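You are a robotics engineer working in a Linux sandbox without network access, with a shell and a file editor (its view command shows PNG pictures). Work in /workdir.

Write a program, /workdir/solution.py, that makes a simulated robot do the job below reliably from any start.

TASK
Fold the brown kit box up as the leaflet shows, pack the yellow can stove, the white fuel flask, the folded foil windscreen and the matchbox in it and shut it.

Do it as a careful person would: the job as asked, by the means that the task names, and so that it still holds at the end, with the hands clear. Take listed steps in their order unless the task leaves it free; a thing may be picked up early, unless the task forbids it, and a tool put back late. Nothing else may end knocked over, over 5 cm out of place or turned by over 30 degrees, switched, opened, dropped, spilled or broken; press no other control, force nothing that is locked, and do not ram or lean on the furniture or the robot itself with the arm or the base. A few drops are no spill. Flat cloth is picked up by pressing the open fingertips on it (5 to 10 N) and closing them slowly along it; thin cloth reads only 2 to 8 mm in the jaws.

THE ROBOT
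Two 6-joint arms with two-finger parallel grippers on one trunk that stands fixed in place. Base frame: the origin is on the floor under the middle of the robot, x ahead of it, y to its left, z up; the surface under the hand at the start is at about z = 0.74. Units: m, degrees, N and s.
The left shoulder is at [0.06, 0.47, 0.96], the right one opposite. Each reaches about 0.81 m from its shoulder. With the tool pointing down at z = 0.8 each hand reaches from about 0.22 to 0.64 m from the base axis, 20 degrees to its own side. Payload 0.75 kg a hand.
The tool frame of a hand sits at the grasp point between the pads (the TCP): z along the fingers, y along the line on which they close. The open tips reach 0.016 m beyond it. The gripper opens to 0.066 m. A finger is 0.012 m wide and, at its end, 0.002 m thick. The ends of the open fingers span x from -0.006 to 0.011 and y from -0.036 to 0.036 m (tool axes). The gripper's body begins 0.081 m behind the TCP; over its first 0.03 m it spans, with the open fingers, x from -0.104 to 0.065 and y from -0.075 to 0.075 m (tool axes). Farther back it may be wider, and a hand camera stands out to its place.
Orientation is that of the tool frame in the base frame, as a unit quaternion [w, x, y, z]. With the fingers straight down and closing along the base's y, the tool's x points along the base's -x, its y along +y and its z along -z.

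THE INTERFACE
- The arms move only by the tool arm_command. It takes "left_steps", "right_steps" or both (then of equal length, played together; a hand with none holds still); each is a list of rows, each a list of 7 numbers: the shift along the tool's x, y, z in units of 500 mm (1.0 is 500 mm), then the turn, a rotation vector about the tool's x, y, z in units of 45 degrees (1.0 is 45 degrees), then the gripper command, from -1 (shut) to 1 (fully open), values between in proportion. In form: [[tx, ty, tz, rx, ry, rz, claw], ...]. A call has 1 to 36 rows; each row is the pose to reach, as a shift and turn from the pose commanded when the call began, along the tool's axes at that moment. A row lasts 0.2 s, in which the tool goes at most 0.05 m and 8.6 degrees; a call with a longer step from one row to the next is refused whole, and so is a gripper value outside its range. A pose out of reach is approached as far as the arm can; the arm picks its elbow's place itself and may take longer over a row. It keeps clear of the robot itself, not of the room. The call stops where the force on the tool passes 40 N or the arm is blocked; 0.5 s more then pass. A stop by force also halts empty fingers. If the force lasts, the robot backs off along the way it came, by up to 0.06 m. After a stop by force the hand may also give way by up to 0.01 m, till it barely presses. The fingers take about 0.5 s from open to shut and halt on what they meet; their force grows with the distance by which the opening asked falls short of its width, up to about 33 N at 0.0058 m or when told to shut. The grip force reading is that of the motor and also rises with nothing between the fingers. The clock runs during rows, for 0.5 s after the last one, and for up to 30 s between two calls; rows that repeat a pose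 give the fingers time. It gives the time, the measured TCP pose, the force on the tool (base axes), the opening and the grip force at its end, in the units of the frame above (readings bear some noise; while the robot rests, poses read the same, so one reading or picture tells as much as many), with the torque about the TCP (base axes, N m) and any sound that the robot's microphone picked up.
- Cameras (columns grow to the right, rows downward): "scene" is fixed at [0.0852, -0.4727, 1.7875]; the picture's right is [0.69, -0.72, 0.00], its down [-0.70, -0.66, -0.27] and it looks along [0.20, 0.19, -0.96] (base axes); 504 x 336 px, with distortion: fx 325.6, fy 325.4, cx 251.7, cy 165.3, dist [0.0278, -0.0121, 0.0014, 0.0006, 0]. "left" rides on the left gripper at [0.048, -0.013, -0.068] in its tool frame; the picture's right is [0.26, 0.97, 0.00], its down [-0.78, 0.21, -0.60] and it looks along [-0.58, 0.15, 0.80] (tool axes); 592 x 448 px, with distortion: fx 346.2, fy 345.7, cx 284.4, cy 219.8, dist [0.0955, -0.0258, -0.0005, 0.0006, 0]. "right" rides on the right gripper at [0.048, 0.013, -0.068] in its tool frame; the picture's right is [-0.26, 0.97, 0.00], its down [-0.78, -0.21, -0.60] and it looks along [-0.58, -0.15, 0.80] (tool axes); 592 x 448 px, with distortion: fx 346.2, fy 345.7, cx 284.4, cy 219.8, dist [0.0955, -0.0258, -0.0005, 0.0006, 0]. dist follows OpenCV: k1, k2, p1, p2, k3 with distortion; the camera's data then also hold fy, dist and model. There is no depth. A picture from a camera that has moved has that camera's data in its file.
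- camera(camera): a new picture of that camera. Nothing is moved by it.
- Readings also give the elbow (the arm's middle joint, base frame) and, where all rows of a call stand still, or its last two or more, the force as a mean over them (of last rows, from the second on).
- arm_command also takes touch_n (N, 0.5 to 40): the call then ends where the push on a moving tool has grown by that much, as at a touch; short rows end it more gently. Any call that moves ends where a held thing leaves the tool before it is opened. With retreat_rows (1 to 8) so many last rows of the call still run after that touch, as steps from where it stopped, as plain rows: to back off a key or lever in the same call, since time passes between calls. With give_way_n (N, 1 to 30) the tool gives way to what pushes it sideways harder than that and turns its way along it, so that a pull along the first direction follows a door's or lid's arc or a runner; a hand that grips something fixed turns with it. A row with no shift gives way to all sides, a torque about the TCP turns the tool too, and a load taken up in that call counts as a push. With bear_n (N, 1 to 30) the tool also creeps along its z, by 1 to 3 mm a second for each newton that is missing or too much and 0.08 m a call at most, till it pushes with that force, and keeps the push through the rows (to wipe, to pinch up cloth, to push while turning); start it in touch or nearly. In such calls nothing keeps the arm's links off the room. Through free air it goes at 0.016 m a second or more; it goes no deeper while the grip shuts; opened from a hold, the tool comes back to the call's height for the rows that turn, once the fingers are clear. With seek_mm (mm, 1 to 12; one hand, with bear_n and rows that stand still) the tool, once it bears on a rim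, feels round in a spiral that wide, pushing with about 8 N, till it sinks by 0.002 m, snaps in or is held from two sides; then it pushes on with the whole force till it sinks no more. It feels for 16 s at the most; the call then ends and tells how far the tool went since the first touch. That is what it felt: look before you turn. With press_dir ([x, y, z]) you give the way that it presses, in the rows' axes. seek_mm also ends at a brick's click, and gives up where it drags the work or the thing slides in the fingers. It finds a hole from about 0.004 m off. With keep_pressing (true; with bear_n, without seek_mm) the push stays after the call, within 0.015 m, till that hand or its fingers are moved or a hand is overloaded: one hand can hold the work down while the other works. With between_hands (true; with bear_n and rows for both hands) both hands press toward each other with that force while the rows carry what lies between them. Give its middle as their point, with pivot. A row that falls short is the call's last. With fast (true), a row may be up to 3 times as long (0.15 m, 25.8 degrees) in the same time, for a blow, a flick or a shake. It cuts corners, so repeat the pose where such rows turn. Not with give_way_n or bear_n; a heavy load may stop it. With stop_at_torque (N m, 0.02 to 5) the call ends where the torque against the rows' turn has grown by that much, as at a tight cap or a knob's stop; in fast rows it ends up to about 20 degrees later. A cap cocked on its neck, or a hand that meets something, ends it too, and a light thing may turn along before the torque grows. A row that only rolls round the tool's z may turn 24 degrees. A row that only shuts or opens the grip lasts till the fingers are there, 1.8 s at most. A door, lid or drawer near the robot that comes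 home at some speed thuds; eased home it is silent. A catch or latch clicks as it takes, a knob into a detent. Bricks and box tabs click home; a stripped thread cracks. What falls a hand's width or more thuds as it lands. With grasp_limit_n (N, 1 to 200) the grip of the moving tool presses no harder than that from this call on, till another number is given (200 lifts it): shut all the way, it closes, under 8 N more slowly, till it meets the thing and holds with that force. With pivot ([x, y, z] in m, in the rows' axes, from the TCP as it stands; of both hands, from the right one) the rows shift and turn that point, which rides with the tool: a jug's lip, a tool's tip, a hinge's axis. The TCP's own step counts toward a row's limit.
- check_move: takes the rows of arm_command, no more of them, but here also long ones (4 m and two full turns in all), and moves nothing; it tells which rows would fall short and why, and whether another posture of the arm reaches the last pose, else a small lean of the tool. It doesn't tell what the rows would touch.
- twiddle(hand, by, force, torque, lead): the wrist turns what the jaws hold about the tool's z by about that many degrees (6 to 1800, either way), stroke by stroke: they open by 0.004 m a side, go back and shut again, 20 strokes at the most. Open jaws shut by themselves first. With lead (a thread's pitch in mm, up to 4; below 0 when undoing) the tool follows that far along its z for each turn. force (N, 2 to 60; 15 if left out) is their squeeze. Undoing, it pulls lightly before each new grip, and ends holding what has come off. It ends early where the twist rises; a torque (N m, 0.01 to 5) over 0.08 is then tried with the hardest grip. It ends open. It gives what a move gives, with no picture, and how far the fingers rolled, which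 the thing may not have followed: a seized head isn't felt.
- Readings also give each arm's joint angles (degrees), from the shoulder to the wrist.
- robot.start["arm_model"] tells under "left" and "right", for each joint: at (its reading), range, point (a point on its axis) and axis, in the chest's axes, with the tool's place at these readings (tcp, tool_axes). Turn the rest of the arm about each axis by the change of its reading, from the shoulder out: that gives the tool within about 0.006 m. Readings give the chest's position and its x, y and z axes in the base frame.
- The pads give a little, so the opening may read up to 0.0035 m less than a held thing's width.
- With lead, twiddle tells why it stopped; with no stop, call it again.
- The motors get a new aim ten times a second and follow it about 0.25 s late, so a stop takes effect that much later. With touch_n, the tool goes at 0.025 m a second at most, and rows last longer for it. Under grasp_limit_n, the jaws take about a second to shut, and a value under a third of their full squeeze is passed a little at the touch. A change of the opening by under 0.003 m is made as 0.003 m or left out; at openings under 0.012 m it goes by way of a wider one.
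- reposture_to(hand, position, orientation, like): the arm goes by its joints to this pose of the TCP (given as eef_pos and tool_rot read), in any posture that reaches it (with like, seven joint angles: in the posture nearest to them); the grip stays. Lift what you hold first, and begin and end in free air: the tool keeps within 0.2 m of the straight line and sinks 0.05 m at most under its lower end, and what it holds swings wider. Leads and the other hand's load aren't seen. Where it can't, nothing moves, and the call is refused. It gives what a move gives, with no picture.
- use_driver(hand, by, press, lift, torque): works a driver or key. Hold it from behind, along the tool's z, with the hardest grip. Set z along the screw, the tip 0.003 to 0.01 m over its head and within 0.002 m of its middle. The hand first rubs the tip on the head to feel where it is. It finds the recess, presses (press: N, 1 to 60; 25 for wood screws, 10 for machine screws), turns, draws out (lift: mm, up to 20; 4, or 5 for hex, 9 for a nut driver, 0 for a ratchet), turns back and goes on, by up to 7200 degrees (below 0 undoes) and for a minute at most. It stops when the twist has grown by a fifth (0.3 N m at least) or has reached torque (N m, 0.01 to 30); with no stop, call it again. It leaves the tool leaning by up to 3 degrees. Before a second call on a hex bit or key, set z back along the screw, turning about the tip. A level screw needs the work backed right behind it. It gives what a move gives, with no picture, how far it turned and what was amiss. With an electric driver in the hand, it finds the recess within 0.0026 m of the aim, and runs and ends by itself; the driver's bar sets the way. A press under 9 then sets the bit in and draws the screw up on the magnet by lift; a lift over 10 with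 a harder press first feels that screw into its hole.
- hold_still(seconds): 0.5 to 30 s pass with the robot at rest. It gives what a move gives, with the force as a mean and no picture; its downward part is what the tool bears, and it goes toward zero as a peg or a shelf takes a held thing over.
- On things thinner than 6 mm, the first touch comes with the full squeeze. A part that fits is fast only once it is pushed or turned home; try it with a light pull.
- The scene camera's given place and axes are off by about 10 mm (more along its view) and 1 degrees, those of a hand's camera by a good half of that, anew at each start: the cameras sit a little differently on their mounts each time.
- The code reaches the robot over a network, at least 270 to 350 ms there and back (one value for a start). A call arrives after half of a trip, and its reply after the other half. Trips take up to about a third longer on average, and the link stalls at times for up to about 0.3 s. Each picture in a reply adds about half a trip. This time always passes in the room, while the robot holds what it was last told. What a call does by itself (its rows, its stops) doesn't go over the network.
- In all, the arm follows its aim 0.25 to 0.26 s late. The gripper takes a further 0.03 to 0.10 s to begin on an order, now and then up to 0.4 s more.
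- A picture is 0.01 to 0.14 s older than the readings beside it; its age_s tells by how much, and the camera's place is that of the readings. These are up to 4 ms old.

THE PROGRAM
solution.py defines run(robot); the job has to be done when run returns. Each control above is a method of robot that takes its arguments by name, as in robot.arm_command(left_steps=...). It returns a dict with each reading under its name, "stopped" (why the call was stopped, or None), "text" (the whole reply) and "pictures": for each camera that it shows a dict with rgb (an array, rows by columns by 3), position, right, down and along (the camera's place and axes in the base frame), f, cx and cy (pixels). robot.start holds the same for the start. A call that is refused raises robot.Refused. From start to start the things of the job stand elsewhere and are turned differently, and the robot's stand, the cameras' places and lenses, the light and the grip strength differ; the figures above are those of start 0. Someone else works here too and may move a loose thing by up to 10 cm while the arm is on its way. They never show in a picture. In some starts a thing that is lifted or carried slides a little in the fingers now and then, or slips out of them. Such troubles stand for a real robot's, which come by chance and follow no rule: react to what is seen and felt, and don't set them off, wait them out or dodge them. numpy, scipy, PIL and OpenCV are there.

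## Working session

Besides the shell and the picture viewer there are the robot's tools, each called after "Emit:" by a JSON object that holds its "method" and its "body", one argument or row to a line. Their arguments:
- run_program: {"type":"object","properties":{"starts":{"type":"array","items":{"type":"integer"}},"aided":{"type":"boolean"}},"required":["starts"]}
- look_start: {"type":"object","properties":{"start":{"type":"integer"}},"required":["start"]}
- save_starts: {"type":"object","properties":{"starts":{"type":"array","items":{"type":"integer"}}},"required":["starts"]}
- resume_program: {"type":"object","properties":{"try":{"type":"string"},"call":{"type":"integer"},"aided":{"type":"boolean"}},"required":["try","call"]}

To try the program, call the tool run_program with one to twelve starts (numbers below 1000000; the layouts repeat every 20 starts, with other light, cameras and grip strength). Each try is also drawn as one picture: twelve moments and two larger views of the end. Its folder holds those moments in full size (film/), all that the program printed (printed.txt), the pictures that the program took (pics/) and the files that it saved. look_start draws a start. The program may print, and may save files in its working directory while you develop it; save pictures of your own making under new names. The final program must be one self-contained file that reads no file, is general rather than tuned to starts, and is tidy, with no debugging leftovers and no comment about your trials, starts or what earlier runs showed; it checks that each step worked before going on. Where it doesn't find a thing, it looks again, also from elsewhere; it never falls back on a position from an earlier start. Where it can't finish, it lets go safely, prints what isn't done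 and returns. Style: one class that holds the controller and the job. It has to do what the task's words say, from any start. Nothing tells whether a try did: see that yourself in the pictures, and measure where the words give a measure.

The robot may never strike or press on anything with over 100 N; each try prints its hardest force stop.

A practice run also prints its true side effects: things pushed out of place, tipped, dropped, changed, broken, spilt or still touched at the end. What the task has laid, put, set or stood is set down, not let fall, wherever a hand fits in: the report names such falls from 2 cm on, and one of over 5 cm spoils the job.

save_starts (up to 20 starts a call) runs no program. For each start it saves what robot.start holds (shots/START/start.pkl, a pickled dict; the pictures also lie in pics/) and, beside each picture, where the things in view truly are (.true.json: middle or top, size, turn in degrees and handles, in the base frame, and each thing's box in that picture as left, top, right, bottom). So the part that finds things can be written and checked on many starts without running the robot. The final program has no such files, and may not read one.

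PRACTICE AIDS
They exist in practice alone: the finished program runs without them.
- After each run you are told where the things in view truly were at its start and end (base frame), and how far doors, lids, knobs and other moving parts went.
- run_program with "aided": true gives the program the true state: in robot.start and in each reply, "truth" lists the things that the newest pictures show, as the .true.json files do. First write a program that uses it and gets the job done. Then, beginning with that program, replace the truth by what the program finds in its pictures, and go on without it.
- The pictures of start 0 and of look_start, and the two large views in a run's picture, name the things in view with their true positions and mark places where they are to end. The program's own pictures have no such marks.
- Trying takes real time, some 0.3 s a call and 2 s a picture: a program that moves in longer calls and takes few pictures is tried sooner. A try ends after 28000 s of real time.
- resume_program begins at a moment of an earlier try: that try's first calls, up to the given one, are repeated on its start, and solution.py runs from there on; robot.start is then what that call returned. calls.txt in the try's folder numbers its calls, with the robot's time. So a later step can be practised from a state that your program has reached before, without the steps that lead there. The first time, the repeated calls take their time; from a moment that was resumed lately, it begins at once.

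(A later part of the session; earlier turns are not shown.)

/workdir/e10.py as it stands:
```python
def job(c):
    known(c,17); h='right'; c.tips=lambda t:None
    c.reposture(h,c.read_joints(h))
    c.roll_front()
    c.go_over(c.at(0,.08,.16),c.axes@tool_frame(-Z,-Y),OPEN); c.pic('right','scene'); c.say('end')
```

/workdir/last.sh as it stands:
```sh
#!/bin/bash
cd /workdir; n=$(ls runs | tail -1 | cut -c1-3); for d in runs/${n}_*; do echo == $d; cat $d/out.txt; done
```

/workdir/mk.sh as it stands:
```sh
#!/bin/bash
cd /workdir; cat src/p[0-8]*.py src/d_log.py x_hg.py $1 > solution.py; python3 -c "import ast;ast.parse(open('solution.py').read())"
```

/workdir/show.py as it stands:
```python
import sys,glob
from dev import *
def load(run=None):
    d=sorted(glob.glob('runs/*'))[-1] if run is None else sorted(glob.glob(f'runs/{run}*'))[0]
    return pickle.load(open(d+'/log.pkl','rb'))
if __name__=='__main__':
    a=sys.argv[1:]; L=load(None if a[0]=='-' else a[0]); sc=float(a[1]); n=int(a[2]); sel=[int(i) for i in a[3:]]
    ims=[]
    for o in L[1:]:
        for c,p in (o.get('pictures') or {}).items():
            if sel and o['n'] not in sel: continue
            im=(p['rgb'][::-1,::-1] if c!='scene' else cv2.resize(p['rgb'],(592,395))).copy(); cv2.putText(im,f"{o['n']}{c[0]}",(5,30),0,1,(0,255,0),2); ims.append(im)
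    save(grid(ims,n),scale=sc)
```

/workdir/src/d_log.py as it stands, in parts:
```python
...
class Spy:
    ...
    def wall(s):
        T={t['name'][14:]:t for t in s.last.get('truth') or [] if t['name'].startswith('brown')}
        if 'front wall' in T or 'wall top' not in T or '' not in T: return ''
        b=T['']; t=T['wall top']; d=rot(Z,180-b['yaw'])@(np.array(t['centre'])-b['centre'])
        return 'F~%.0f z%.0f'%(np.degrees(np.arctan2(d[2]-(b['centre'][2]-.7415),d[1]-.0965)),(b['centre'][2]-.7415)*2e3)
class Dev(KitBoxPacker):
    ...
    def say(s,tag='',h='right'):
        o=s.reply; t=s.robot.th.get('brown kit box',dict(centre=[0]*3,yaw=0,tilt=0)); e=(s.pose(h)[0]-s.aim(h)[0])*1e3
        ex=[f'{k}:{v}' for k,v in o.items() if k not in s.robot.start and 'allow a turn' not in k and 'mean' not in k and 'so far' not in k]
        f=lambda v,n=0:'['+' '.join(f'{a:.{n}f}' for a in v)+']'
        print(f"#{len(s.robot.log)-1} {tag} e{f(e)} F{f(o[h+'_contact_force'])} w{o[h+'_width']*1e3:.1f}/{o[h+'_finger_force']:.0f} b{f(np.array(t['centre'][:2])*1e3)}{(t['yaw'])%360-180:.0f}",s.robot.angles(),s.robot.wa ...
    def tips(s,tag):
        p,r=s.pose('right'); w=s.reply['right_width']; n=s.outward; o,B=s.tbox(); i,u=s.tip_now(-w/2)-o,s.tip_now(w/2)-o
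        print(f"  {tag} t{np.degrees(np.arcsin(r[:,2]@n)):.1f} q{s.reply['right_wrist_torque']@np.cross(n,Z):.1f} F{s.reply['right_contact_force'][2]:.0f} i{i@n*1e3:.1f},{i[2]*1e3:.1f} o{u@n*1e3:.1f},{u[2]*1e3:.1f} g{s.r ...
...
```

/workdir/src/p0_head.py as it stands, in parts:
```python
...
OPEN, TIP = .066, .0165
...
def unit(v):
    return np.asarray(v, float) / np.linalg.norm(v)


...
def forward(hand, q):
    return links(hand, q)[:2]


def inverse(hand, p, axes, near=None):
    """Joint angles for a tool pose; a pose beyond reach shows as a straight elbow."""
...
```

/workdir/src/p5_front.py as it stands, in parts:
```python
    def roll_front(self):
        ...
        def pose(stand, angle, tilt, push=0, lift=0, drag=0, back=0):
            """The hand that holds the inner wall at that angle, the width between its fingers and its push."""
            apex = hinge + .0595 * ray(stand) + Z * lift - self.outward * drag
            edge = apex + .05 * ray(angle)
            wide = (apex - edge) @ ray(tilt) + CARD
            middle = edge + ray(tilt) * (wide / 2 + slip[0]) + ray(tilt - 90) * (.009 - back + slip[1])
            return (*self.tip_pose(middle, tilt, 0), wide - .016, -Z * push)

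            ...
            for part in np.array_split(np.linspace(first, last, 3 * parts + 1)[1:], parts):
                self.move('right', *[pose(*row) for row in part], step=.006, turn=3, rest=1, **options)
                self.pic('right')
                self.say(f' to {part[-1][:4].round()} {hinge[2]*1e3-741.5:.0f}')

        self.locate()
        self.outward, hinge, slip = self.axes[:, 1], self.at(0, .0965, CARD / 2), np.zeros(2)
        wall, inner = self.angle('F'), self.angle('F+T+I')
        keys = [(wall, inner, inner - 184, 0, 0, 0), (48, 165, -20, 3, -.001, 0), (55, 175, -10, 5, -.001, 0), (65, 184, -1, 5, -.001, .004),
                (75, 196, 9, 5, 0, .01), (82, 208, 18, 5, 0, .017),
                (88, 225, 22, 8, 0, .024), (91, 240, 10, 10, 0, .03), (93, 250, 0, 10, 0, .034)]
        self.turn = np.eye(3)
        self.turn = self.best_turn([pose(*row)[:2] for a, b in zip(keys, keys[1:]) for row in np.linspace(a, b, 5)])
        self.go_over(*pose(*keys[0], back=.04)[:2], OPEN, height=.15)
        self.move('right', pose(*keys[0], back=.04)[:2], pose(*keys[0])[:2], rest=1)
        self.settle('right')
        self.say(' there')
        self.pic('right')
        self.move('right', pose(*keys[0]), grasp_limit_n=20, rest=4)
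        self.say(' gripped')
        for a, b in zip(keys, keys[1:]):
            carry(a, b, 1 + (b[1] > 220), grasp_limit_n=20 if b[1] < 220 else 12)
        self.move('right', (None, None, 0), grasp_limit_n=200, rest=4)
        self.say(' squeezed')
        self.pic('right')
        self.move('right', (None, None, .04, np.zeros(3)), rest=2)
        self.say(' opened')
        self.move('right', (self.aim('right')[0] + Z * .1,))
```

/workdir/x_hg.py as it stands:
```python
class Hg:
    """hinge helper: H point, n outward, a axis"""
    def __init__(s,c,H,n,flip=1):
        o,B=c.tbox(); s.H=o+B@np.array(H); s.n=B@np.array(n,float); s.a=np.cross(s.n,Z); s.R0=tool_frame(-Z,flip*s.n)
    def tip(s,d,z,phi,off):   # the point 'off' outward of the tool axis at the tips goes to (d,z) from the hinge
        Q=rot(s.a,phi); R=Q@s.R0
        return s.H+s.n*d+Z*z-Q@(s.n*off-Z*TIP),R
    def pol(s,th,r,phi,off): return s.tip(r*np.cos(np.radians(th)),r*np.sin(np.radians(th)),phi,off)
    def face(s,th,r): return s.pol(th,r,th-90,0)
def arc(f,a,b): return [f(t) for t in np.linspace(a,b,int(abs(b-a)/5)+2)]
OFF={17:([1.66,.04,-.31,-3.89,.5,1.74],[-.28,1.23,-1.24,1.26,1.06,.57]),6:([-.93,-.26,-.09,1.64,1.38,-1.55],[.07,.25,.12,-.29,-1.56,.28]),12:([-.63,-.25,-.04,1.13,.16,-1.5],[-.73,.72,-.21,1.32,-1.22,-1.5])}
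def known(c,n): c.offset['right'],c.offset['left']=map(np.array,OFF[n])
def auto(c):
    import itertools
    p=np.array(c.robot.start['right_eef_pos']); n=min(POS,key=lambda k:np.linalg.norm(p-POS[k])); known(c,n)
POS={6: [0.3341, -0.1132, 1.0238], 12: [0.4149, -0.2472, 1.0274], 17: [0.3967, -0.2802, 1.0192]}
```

```bash
cd /workdir; ./last.sh | sed -e 's/stopped in row.*the held/held/' | cut -c1-170
```

```text
== runs/054_start17
#9  there e[-0 -1 0] F[1 1 -5] w65.8/0 b[423 -415]-1 F=46 I=92 SR=82 SL=81 eLB=81  
#11  gripped e[2 0 2] F[1 1 -0] w50.6/19 b[424 -419]-1 F=36 T=-3 I=103 eRB=81  
#13  to [ 48. 165. -20.   3.] -0 e[0 -4 3] F[5 2 5] w50.1/17 b[423 -417]-1 F=49 I=114  
#15  to [ 55. 175. -10.   5.] -0 e[0 -4 3] F[6 2 5] w50.1/17 b[423 -417]-1 F=56 I=116 SR=86 SL=86  
#17  to [ 65. 184.  -1.   5.] -0 e[-1 2 0] F[7 6 -1] w49.7/19 b[422 -419]-1 F=62 T=2 SR=90 SL=90  
#19  to [ 75. 196.   9.   5.] -0 e[-1 0 0] F[5 3 0] w49.0/17 b[423 -429]0 F=70 SL=92  
#21  to [ 82. 208.  18.   5.] -0 e[-1 3 1] F[4 4 9] w47.6/19 b[423 -439]0 I=114 SR=89  
#23  to [ 85. 216.  20.   6.] -0 e[-1 9 5] F[2 5 16] w46.7/11 b[423 -439]0 SL=89  
#25  to [ 88. 225.  22.   8.] -0 e[-0 7 3] F[3 5 13] w45.5/11 b[424 -445]1 F=71 I=116  
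#27  to [ 90. 232.  16.   9.] -0 e[0 5 3] F[-7 2 13] w45.3/11 b[424 -448]0   
#29  to [ 91. 240.  10.  10.] -0 e[1 3 1] F[-6 0 10] w43.7/9 b[423 -451]0 F=72  
#31  to [ 92. 245.   5.  10.] -0 e[0 2 0] F[-4 -0 9] w42.6/10 b[423 -451]0   
#33  to [ 93. 250.   0.  10.] -0 e[-0 -0 -1] F[-5 -1 8] w40.7/12 b[422 -453]-1   
#34  squeezed e[-0 -0 -1] F[-1 -0 8] w40.5/31 b[422 -453]-1   
#36  opened e[-0 0 -0] F[-4 -0 0] w40.5/32 b[422 -452]-1   
#41 end e[2 -1 3] F[-1 -0 -5] w66.0/0 b[421 -461]0 F=46 I=93 SL=88 eRF=85  
```

```bash
cd /workdir
python3 - <<'EOF'
s=open('src/p5_front.py').read()
a=s.index("        keys = ["); b=s.index("        self.turn = np.eye(3)")
s=s[:a]+"""        keys = [(wall, inner, inner - 186, 0, 0, 0), (58, 168, -17, 0, .003, 0), (82, 193, 8, 0, .003, 0), (84, 191, 6, 10, -.003, .008),
                (88, 186, 1, 12, -.006, .016), (90, 181, -4, 12, -.008, .026), (90, 198, 12, 10, -.005, .032),
                (90, 215, 25, 10, -.004, .038), (92, 240, 8, 10, -.002, .046), (93, 250, 0, 10, -.002, .05)]
"""+s[b:]
s=s.replace("grasp_limit_n=20 if b[1] < 220 else 12","grasp_limit_n=24 if b[1] < 220 else 12").replace("wide - .016,","wide - .022,")
open('src/p5_front.py','w').write(s)
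EOF
./mk.sh e10.py
```

```text
(no output)
```

Emit:
{"method": "resume_program", "body": {
  "try": "042_start17",
  "call": 483,
  "aided": true
}}

```text
start 17: the program ran to its end; ended at 1024 s after 39 calls; force stops 0; side effects: none; picture: runs/055_start17/film.png
truly, at the start (base frame, m): brown kit box middle [0.409, -0.329, 0.741], turned -179.0 degrees; yellow can stove middle [0.402, -0.044, 0.772], turned 110.0 degrees; brown kit box inside top [0.409, -0.331, 0.743], turned -179.0 degrees; white fuel flask middle [0.473, 0.025, 0.761], turned 110.0 degrees; folded foil windscreen middle [0.553, 0.054, 0.758], turned 110.0 degrees; matchbox middle [0.373, 0.036, 0.757], turned -160.0 degrees; brown kit box front wall middle [0.407, -0.206, 0.741], turned to -0.0 degrees (shut 90.0, open 0.0); brown kit box wall top middle [0.406, -0.176, 0.741], turned to -0.0 degrees (shut 90.0, open 0.0); brown kit box right side middle [0.286, -0.331, 0.741], turned to 0.0 degrees (shut 90.0, open 0.0); brown kit box inner wall middle [0.405, -0.146, 0.741], turned to -0.0 degrees (shut 90.0, open 0.0); brown kit box right front ear middle [0.284, -0.209, 0.741], turned to -0.0 degrees (shut 90.0, open 0.0); brown kit box left side middle [0.532, -0.326, 0.741], turned to 0.0 degrees (shut 90.0, open 0.0); brown kit box left front ear middle [0.53, -0.204, 0.741], turned to -0.0 degrees (shut 90.0, open 0.0); brown kit box back wall middle [0.412, -0.452, 0.741], turned to -0.0 degrees (shut 90.0, open 0.0); brown kit box right back ear middle [0.289, -0.454, 0.741], turned to 0.0 degrees (shut 90.0, open 0.0); brown kit box left back ear middle [0.535, -0.449, 0.741], turned to 0.0 degrees (shut 90.0, open 0.0)
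truly, at the end (base frame, m): brown kit box middle [0.421, -0.469, 0.742], turned 180.0 degrees; yellow can stove middle [0.402, -0.044, 0.772], turned 110.0 degrees; brown kit box inside top [0.421, -0.471, 0.743], turned 180.0 degrees; white fuel flask middle [0.473, 0.025, 0.761], turned 110.0 degrees; folded foil windscreen middle [0.553, 0.054, 0.758], turned 110.0 degrees; matchbox middle [0.373, 0.036, 0.757], turned -160.0 degrees; brown kit box inner wall middle [0.421, -0.357, 0.803], turned to 92.9 degrees (shut 90.0, open 0.0); brown kit box wall top middle [0.421, -0.337, 0.786], turned to 1.5 degrees (shut 90.0, open 0.0); brown kit box front wall middle [0.421, -0.356, 0.762], turned to 51.4 degrees (shut 90.0, open 0.0); brown kit box left side middle [0.519, -0.47, 0.768], turned to 87.7 degrees (shut 90.0, open 0.0); brown kit box right side middle [0.324, -0.469, 0.768], turned to 88.6 degrees (shut 90.0, open 0.0); brown kit box left back ear middle [0.489, -0.567, 0.769], turned to 81.0 degrees (shut 90.0, open 0.0); brown kit box right back ear middle [0.353, -0.567, 0.769], turned to 81.0 degrees (shut 90.0, open 0.0); box leaflet middle [0.719, -0.344, 0.873], turned -87.0 degrees; brown kit box back wall middle [0.421, -0.593, 0.742], turned to -0.0 degrees (shut 90.0, open 0.0); kit goods board middle [0.468, 0.023, 0.75], turned 110.0 degrees
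truly, parts that move: brown kit box front wall turns from 90 (shut) to 0 (open) degrees: -0 at the start, -0 to 90.2 on the way, 51.4 at the end; brown kit box wall top turns from 90 (shut) to 0 (open) degrees: -0 at the start, -3.9 to 5.7 on the way, 1.5 at the end; brown kit box right side turns from 90 (shut) to 0 (open) degrees: 0 at the start, 0 to 90.5 on the way, 88.6 at the end; brown kit box inner wall turns from 90 (shut) to 0 (open) degrees: -0 at the start, -0 to 143.4 on the way, 92.9 at the end; brown kit box right front ear turns from 90 (shut) to 0 (open) degrees: -0 at the start, -0 to -0 on the way, -0 at the end; brown kit box left side turns from 90 (shut) to 0 (open) degrees: 0 at the start, 0 to 92 on the way, 87.7 at the end; brown kit box left front ear turns from 90 (shut) to 0 (open) degrees: -0 at the start, -0 to -0 on the way, -0 at the end; brown kit box back wall turns from 90 (shut) to 0 (open) degrees: -0 at the start, -5.1 to 3.4 on the way, -0 at the end
```

```bash
cd /workdir; ./last.sh | sed -e 's/stopped in row.*the held/held/' | cut -c1-170
```

```text
== runs/055_start17
#7  there e[0 -0 -0] F[-5 -3 1] w65.8/0 b[423 -415]-1 F=46 I=92 SR=82 SL=81 eLB=81  
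#9  gripped e[1 -0 -0] F[-4 -2 -0] w49.2/19 b[423 -420]-2 F=34 T=-4 I=107 eRB=81  
#11  to [ 58. 168. -17.   0.] -0 e[-2 -2 -4] F[8 5 0] w49.0/19 b[421 -416]-1 F=57 I=112  
#13  to [ 82. 193.   8.   0.] -0 e[-1 0 -2] F[6 4 0] w49.0/18 b[422 -416]-1 F=79 SR=90 SL=92  
#15  to [ 84. 191.   6.  10.] -0 e[-2 5 -1] F[-1 3 18] w48.8/18 b[421 -423]-1 I=110  
#17  to [ 88. 186.   1.  12.] -0 e[-6 -2 -9] F[-7 -2 3] w46.0/22 b[417 -444]-1 F=77 T=3 I=116 SL=89  
#19  to [ 90. 181.  -4.  12.] -0 e[-6 -1 -10] F[-6 -2 2] w45.3/19 b[416 -456]-1 F=75  
#21  to [ 90. 198.  12.  10.] -0 e[-7 -4 -9] F[4 1 2] w45.1/19 b[416 -460]-1 F=83 I=124 SL=90  
#23  to [ 90. 215.  25.  10.] -0 e[-8 -1 -8] F[2 2 7] w44.2/18 b[415 -461]0 F=89 I=132  
#25  to [ 91. 228.  16.  10.] -0 e[-5 -4 -10] F[-6 -2 3] w34.5/9 b[417 -465]-1 T=6 I=139  
#27  to [ 92. 240.   8.  10.] -0 e[-4 -2 -2] F[-7 -3 20] w32.0/10 b[417 -464]-1 T=4 I=141 B=-3  
#29  to [ 92. 245.   4.  10.] -0 e[-4 0 2] F[-14 -2 25] w31.7/14 b[417 -464]-1   
#31  to [ 93. 250.   0.  10.] -0 e[-3 3 5] F[-12 -1 30] w31.5/12 b[418 -463]-1   
#32  squeezed e[-3 2 5] F[-16 -2 30] w30.8/31 b[418 -463]-1 F=90 T=2 I=143  
#34  opened e[-2 5 4] F[-6 1 19] w40.5/0 b[419 -464]-1 T=3 I=141 B=-5 L=-3  
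#39 end e[0 -1 -2] F[0 0 -5] w66.0/0 b[421 -469]0 F=51 T=2 I=93 SL=88  
```

```bash
cd /workdir
python3 - <<'EOF'
s=open('src/p5_front.py').read()
a=s.index("        keys = ["); b=s.index("        self.turn = np.eye(3)")
s=s[:a]+"""        keys = [(wall, inner, inner - 190, 0, 0, 0), (58, 168, -22, 0, .003, 0), (77, 187, -3, 0, .003, 0), (77, 189, -13, 3, 0, .005),
                (80, 200, -5, 3, 0, .012), (86, 215, 5, 3, 0, .018),
                (90, 230, 8, 4, 0, .022), (92, 242, 4, 6, 0, .026), (93, 252, 0, 6, 0, .028)]
"""+s[b:]
s=s.replace("grasp_limit_n=24 if b[1] < 220 else 12","grasp_limit_n=24").replace("(.009 - back","(.006 - back")
open('src/p5_front.py','w').write(s)
s=open('src/d_log.py').read()
s=s.replace("s.robot.wall(),","s.robot.wall(),s.depth(),")
s=s.replace("    def tips(s,tag):","""    def depth(s):
        T={t['name'][14:]:t for t in s.robot.last.get('truth') or [] if t['name'].startswith('brown')}
        if not getattr(s,'rolling',0) or 'inner wall' not in T: return ''
        t=T['inner wall']; a=np.array(t['pivot']); e=a+.05*unit(np.array(t['centre'])-a); p,r=s.pose('right'); n=np.sign(r[:,1]@s.outward)
        f=lambda x:'%.0f,%.0f'%((x-p)@r[:,1]*n*1e3,(TIP-(x-p)@r[:,2])*1e3)
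        return f'E{f(e)} A{f(a)} t{np.degrees(np.arcsin(r[:,2]@s.outward)):.0f}'
    def tips(s,tag):""")
open('src/d_log.py','w').write(s)
EOF
sed -i 's/    c.roll_front()/    c.rolling=1; c.roll_front()/' e10.py; ./mk.sh e10.py
```

```text
(no output)
```

Emit:
{"method": "resume_program", "body": {
  "try": "042_start17",
  "call": 483,
  "aided": true
}}

```text
start 17: the program ran to its end; ended at 1028 s after 41 calls; force stops 0; side effects: none; picture: runs/056_start17/film.png
truly, at the start (base frame, m): brown kit box middle [0.409, -0.329, 0.741], turned -179.0 degrees; yellow can stove middle [0.402, -0.044, 0.772], turned 110.0 degrees; brown kit box inside top [0.409, -0.331, 0.743], turned -179.0 degrees; white fuel flask middle [0.473, 0.025, 0.761], turned 110.0 degrees; folded foil windscreen middle [0.553, 0.054, 0.758], turned 110.0 degrees; matchbox middle [0.373, 0.036, 0.757], turned -160.0 degrees; brown kit box front wall middle [0.407, -0.206, 0.741], turned to -0.0 degrees (shut 90.0, open 0.0); brown kit box wall top middle [0.406, -0.176, 0.741], turned to -0.0 degrees (shut 90.0, open 0.0); brown kit box right side middle [0.286, -0.331, 0.741], turned to 0.0 degrees (shut 90.0, open 0.0); brown kit box inner wall middle [0.405, -0.146, 0.741], turned to -0.0 degrees (shut 90.0, open 0.0); brown kit box right front ear middle [0.284, -0.209, 0.741], turned to -0.0 degrees (shut 90.0, open 0.0); brown kit box left side middle [0.532, -0.326, 0.741], turned to 0.0 degrees (shut 90.0, open 0.0); brown kit box left front ear middle [0.53, -0.204, 0.741], turned to -0.0 degrees (shut 90.0, open 0.0); brown kit box back wall middle [0.412, -0.452, 0.741], turned to -0.0 degrees (shut 90.0, open 0.0); brown kit box right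 back ear middle [0.289, -0.454, 0.741], turned to 0.0 degrees (shut 90.0, open 0.0); brown kit box left back ear middle [0.535, -0.449, 0.741], turned to 0.0 degrees (shut 90.0, open 0.0)
truly, at the end (base frame, m): brown kit box middle [0.426, -0.466, 0.742], turned 179.0 degrees; yellow can stove middle [0.402, -0.044, 0.772], turned 110.0 degrees; white fuel flask middle [0.473, 0.025, 0.761], turned 110.0 degrees; folded foil windscreen middle [0.553, 0.054, 0.758], turned 110.0 degrees; matchbox middle [0.373, 0.036, 0.757], turned -160.0 degrees; brown kit box inner wall middle [0.428, -0.337, 0.809], turned to 63.2 degrees (shut 90.0, open 0.0); brown kit box front wall middle [0.428, -0.351, 0.761], turned to 45.7 degrees (shut 90.0, open 0.0); brown kit box right front ear middle [0.359, -0.369, 0.77], turned to 83.9 degrees (shut 90.0, open 0.0); brown kit box right side middle [0.329, -0.465, 0.768], turned to 86.9 degrees (shut 90.0, open 0.0); brown kit box left side middle [0.525, -0.468, 0.768], turned to 85.7 degrees (shut 90.0, open 0.0); brown kit box right back ear middle [0.356, -0.563, 0.77], turned to 81.1 degrees (shut 90.0, open 0.0); brown kit box left back ear middle [0.495, -0.565, 0.77], turned to 81.1 degrees (shut 90.0, open 0.0); box leaflet middle [0.719, -0.344, 0.873], turned -87.0 degrees; brown kit box back wall middle [0.425, -0.59, 0.742], turned to -0.0 degrees (shut 90.0, open 0.0); kit goods board middle [0.468, 0.023, 0.75], turned 110.0 degrees; brown kit box lid middle [0.423, -0.708, 0.741], turned to 0.0 degrees (shut 90.0, open 0.0)
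truly, parts that move: brown kit box front wall turns from 90 (shut) to 0 (open) degrees: -0 at the start, -0 to 78 on the way, 45.7 at the end; brown kit box wall top turns from 90 (shut) to 0 (open) degrees: -0 at the start, -4.3 to 2 on the way, 1.2 at the end; brown kit box right side turns from 90 (shut) to 0 (open) degrees: 0 at the start, 0 to 90.1 on the way, 86.9 at the end; brown kit box inner wall turns from 90 (shut) to 0 (open) degrees: -0 at the start, -0 to 116.8 on the way, 63.2 at the end; brown kit box right front ear turns from 90 (shut) to 0 (open) degrees: -0 at the start, -0 to 83.9 on the way, 83.9 at the end; brown kit box left side turns from 90 (shut) to 0 (open) degrees: 0 at the start, 0 to 90.1 on the way, 85.7 at the end; brown kit box left front ear turns from 90 (shut) to 0 (open) degrees: -0 at the start, -0 to -0 on the way, -0 at the end; brown kit box back wall turns from 90 (shut) to 0 (open) degrees: -0 at the start, -2.1 to 1.5 on the way, -0 at the end
```

```bash
cd /workdir; ./last.sh | sed -e 's/stopped in row.*the held/held/' | cut -c1-170
```

```text
== runs/056_start17
#8  there e[1 -0 -0] F[3 4 -6] w65.8/0 b[423 -415]-1 F=46 I=92 SR=82 SL=81 eLB=81  E-27,8 A23,15 t-51 
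#10  gripped e[1 1 1] F[4 4 0] w49.7/18 b[423 -421]-1 F=31 T=-4 I=110  E-23,6 A26,15 t-51 
#12  to [ 58. 168. -22.   0.] -0 e[-1 -1 -1] F[7 5 -4] w49.5/18 b[422 -418]-1 F=53 I=114  E-24,8 A25,15 t-22 
#14  to [ 77. 187.  -3.   0.] -0 e[1 0 1] F[8 4 -2] w49.5/18 b[423 -417]-1 F=72 SR=88 SL=89 B=2  E-24,7 A25,16 t-3 
#16  to [ 77. 189. -13.   3.] -0 e[1 3 4] F[-6 -2 6] w49.5/18 b[422 -431]-2 F=60 I=115  E-25,7 A25,16 t-12 
#18  to [ 80. 200.  -5.   3.] -0 e[1 6 5] F[5 5 2] w49.0/19 b[424 -436]-1 F=63 T=2 I=117 SR=90 SL=90  E-25,11 A25,17 t-5 
#20  to [ 86. 215.   5.   3.] -0 e[2 7 7] F[4 5 8] w47.8/19 b[425 -443]0   E-26,20 A24,17 t5 
#22  to [ 88. 222.   6.   4.] -0 e[2 10 9] F[-2 5 18] w47.4/17 b[425 -443]0   E-25,24 A25,19 t7 
#24  to [ 90. 230.   8.   4.] -0 e[2 14 11] F[-4 5 22] w46.7/17 b[425 -443]0 B=-2  E-26,28 A23,20 t9 
#26  to [ 91. 236.   6.   5.] -0 e[0 0 0] F[-3 -2 8] w25.1/12 b[427 -469]-1 F=66 I=63 SR=87 SL=86  E-16,79 A11,37 t6 stopped in r held thing left the tool; the commanded 
#28  to [ 92. 242.   4.   6.] -0 e[7 -3 7] F[-9 -7 20] w10.1/13 b[428 -463]-1 F=78 I=40  E-12,87 A8,41 t4 
#30  to [ 92. 247.   2.   6.] -0 e[7 -2 9] F[-10 -6 23] w9.9/19 b[428 -462]-1 F=76  E-12,87 A8,42 t2 
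#32  to [ 93. 252.   0.   6.] -0 e[8 -0 11] F[-10 -6 28] w9.9/19 b[428 -462]-1 F=74  E-12,87 A7,41 t0 
#33  squeezed e[8 -0 11] F[-4 -5 29] w9.9/33 b[428 -462]-1   E-12,87 A7,41 t0 
#35  opened e[2 6 -0] F[-2 -1 -0] w39.8/0 b[427 -463]-1 F=50 I=63  E1,85 A22,40 t0 
#41 end e[0 0 0] F[1 1 3] w65.8/0 b[426 -466]-1 F=46 eRF=84 eRB=81  E-11,-50 A6,-97 t-0 
```

```bash
cd /workdir; cat > t5.py <<'EOF'
import sys
from show import *
exec(open('src/p0_head.py').read().split('class Trouble')[0])
off=np.array([1.66,.04,-.31,-3.89,.5,1.74])
def pose(o):
    coarse=np.delete(o['right_joint angles'],2); q=inverse('right',np.array(o['right_eef_pos']),forward('right',coarse)[1],coarse); return forward('right',q+off)
for r in sys.argv[1:]:
    print('==',r); last=None
    for o in load(r)[8:]:
        if 'right_eef_pos' in o: last=o; continue
        T={t['name'][14:]:t for t in o.get('truth') or [] if t['name'].startswith('brown')}
        if 'inner wall' not in T or last is None or last['right_width']>.06: continue
        t=T['inner wall']; a=np.array(t['pivot']); d=unit(np.array(t['centre'])-a); e=a+.05*d; p,R=pose(last); n=np.sign(R[1,1])
        f=lambda x:'%.0f'%((TIP-(x-p)@R[:,2])*1e3)
        b=T['']['centre']; F=np.degrees(np.arctan2(a[2]-.7417-2*(b[2]-.7417),a[1]-b[1]-.0965))
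        print(o['n'],'F%.0f I%.0f psi%.0f t%.0f'%(F,t['now'],np.degrees(np.arctan2(d[2],d[1]))%360,np.degrees(np.arcsin(R[1,2]))),'dE',f(e),'dA',f(a),'w%.1f/%.0f'%(last['right_width']*1e3,last['right_finger_force']),'Fz%.0f'%last['right_contact_force'][2],end=' | ' if o['n']%4<2 else '\n')
    print()
EOF
python3 t5.py 051 053 055
```

```text
== 051
12 F39 I99 psi138 t-44 dE 13 dA 15 w49.5/9 Fz0 | 13 F39 I99 psi138 t-44 dE 13 dA 15 w49.5/9 Fz0 | 15 F47 I105 psi152 t-30 dE 13 dA 15 w49.0/10 Fz-4
17 F58 I108 psi167 t-15 dE 14 dA 15 w49.0/10 Fz-3 | 19 F71 I107 psi180 t-2 dE 14 dA 16 w49.0/10 Fz-5
21 F85 I107 psi191 t12 dE 16 dA 15 w49.0/10 Fz-2 | 23 F84 I107 psi193 t12 dE 15 dA 16 w48.8/20 Fz5
25 F85 I108 psi193 t12 dE 15 dA 17 w48.8/20 Fz19 | 27 F73 I115 psi191 t8 dE 15 dA 17 w48.3/18 Fz0
29 F73 I116 psi189 t5 dE 16 dA 19 w48.1/18 Fz12 | 31 F73 I116 psi191 t1 dE 16 dA 24 w47.1/19 Fz5
33 F73 I116 psi193 t-2 dE 15 dA 28 w46.2/20 Fz8 | 35 F73 I117 psi193 t-5 dE 14 dA 30 w45.3/19 Fz7
37 F79 I120 psi202 t5 dE 16 dA 30 w45.1/18 Fz6 | 39 F87 I131 psi220 t15 dE 18 dA 39 w41.6/6 Fz5
41 F88 I132 psi223 t21 dE 25 dA 44 w41.6/4 Fz-0 | 43 F88 I132 psi223 t20 dE 25 dA 45 w40.9/6 Fz29
45 F88 I130 psi222 t15 dE 25 dA 47 w40.0/6 Fz2 | 47 F88 I131 psi222 t13 dE 25 dA 49 w38.4/6 Fz1
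49 F88 I131 psi220 t9 dE 26 dA 52 w37.0/4 Fz0 | 51 F89 I134 psi223 t9 dE 24 dA 52 w35.9/30 Fz-2

== 053
11 F32 I110 psi141 t-48 dE 7 dA 15 w49.5/19 Fz0
12 F32 I110 psi141 t-48 dE 7 dA 15 w49.5/19 Fz0 | 14 F52 I113 psi164 t-24 dE 9 dA 16 w49.2/18 Fz1
16 F62 I113 psi176 t-14 dE 8 dA 16 w49.2/18 Fz4 | 18 F70 I114 psi184 t-4 dE 9 dA 16 w49.2/18 Fz1
20 F75 I117 psi193 t6 dE 12 dA 18 w48.3/18 Fz-1 | 22 F81 I121 psi203 t15 dE 12 dA 19 w48.3/17 Fz11
24 F81 I121 psi205 t16 dE 13 dA 20 w48.3/14 Fz22 | 26 F88 I122 psi212 t16 dE 23 dA 37 w44.2/10 Fz6
28 F85 I125 psi214 t11 dE 24 dA 43 w41.9/11 Fz6 | 30 F86 I128 psi217 t6 dE 24 dA 50 w38.0/11 Fz5
32 F87 I130 psi219 t3 dE 24 dA 53 w35.7/12 Fz3 | 34 F82 I131 psi217 t-0 dE 24 dA 54 w35.2/10 Fz6
36 F80 I135 psi217 t-0 dE 25 dA 55 w33.8/29 Fz4 | 
== 055
11 F57 I112 psi169 t-17 dE 10 dA 15 w49.0/19 Fz0
13 F81 I111 psi191 t8 dE 13 dA 17 w49.0/18 Fz0 | 15 F79 I110 psi191 t6 dE 12 dA 17 w48.8/18 Fz18
17 F77 I116 psi198 t0 dE 13 dA 28 w46.0/22 Fz3 | 19 F75 I117 psi193 t-4 dE 14 dA 29 w45.3/19 Fz2
21 F84 I124 psi209 t11 dE 14 dA 30 w45.1/19 Fz2 | 23 F89 I132 psi223 t24 dE 15 dA 32 w44.2/18 Fz7
25 F90 I139 psi234 t16 dE 18 dA 49 w34.5/9 Fz3 | 27 F86 I141 psi230 t8 dE 18 dA 51 w32.0/10 Fz20
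29 F78 I142 psi228 t4 dE 17 dA 52 w31.7/14 Fz25 | 31 F66 I142 psi223 t0 dE 18 dA 52 w31.5/12 Fz30
33 F68 I143 psi223 t0 dE 18 dA 52 w30.8/31 Fz30 | 
```

```bash
cd /workdir && ls && wc -l src/* *.py
```

```text
dev.py
e1.py
e10.py
e11.py
e2.py
e3.py
e4.py
e5.py
e6.py
e7.py
e8.py
e9.py
last.sh
lay.py
lg.py
mk.sh
pics
runs
shots
show.py
sim.py
solution.py
src
start0
t2.py
t3.py
t4.py
t5.py
t_track.py
v
x_hg.py
x_kin.py
x_lib.py
   48 src/d_log.py
  100 src/p0_head.py
  141 src/p1_motion.py
  198 src/p4_fold.py
   43 src/p5_front.py
   24 dev.py
   23 e1.py
    5 e10.py
    9 e11.py
   24 e2.py
   35 e3.py
   36 e4.py
   23 e5.py
    9 e6.py
   11 e7.py
   29 e8.py
   26 e9.py
   22 lay.py
    7 lg.py
   13 show.py
   24 sim.py
  551 solution.py
   28 t2.py
   25 t3.py
   31 t4.py
   17 t5.py
   52 t_track.py
   16 x_hg.py
   25 x_kin.py
   51 x_lib.py
 1646 total
```

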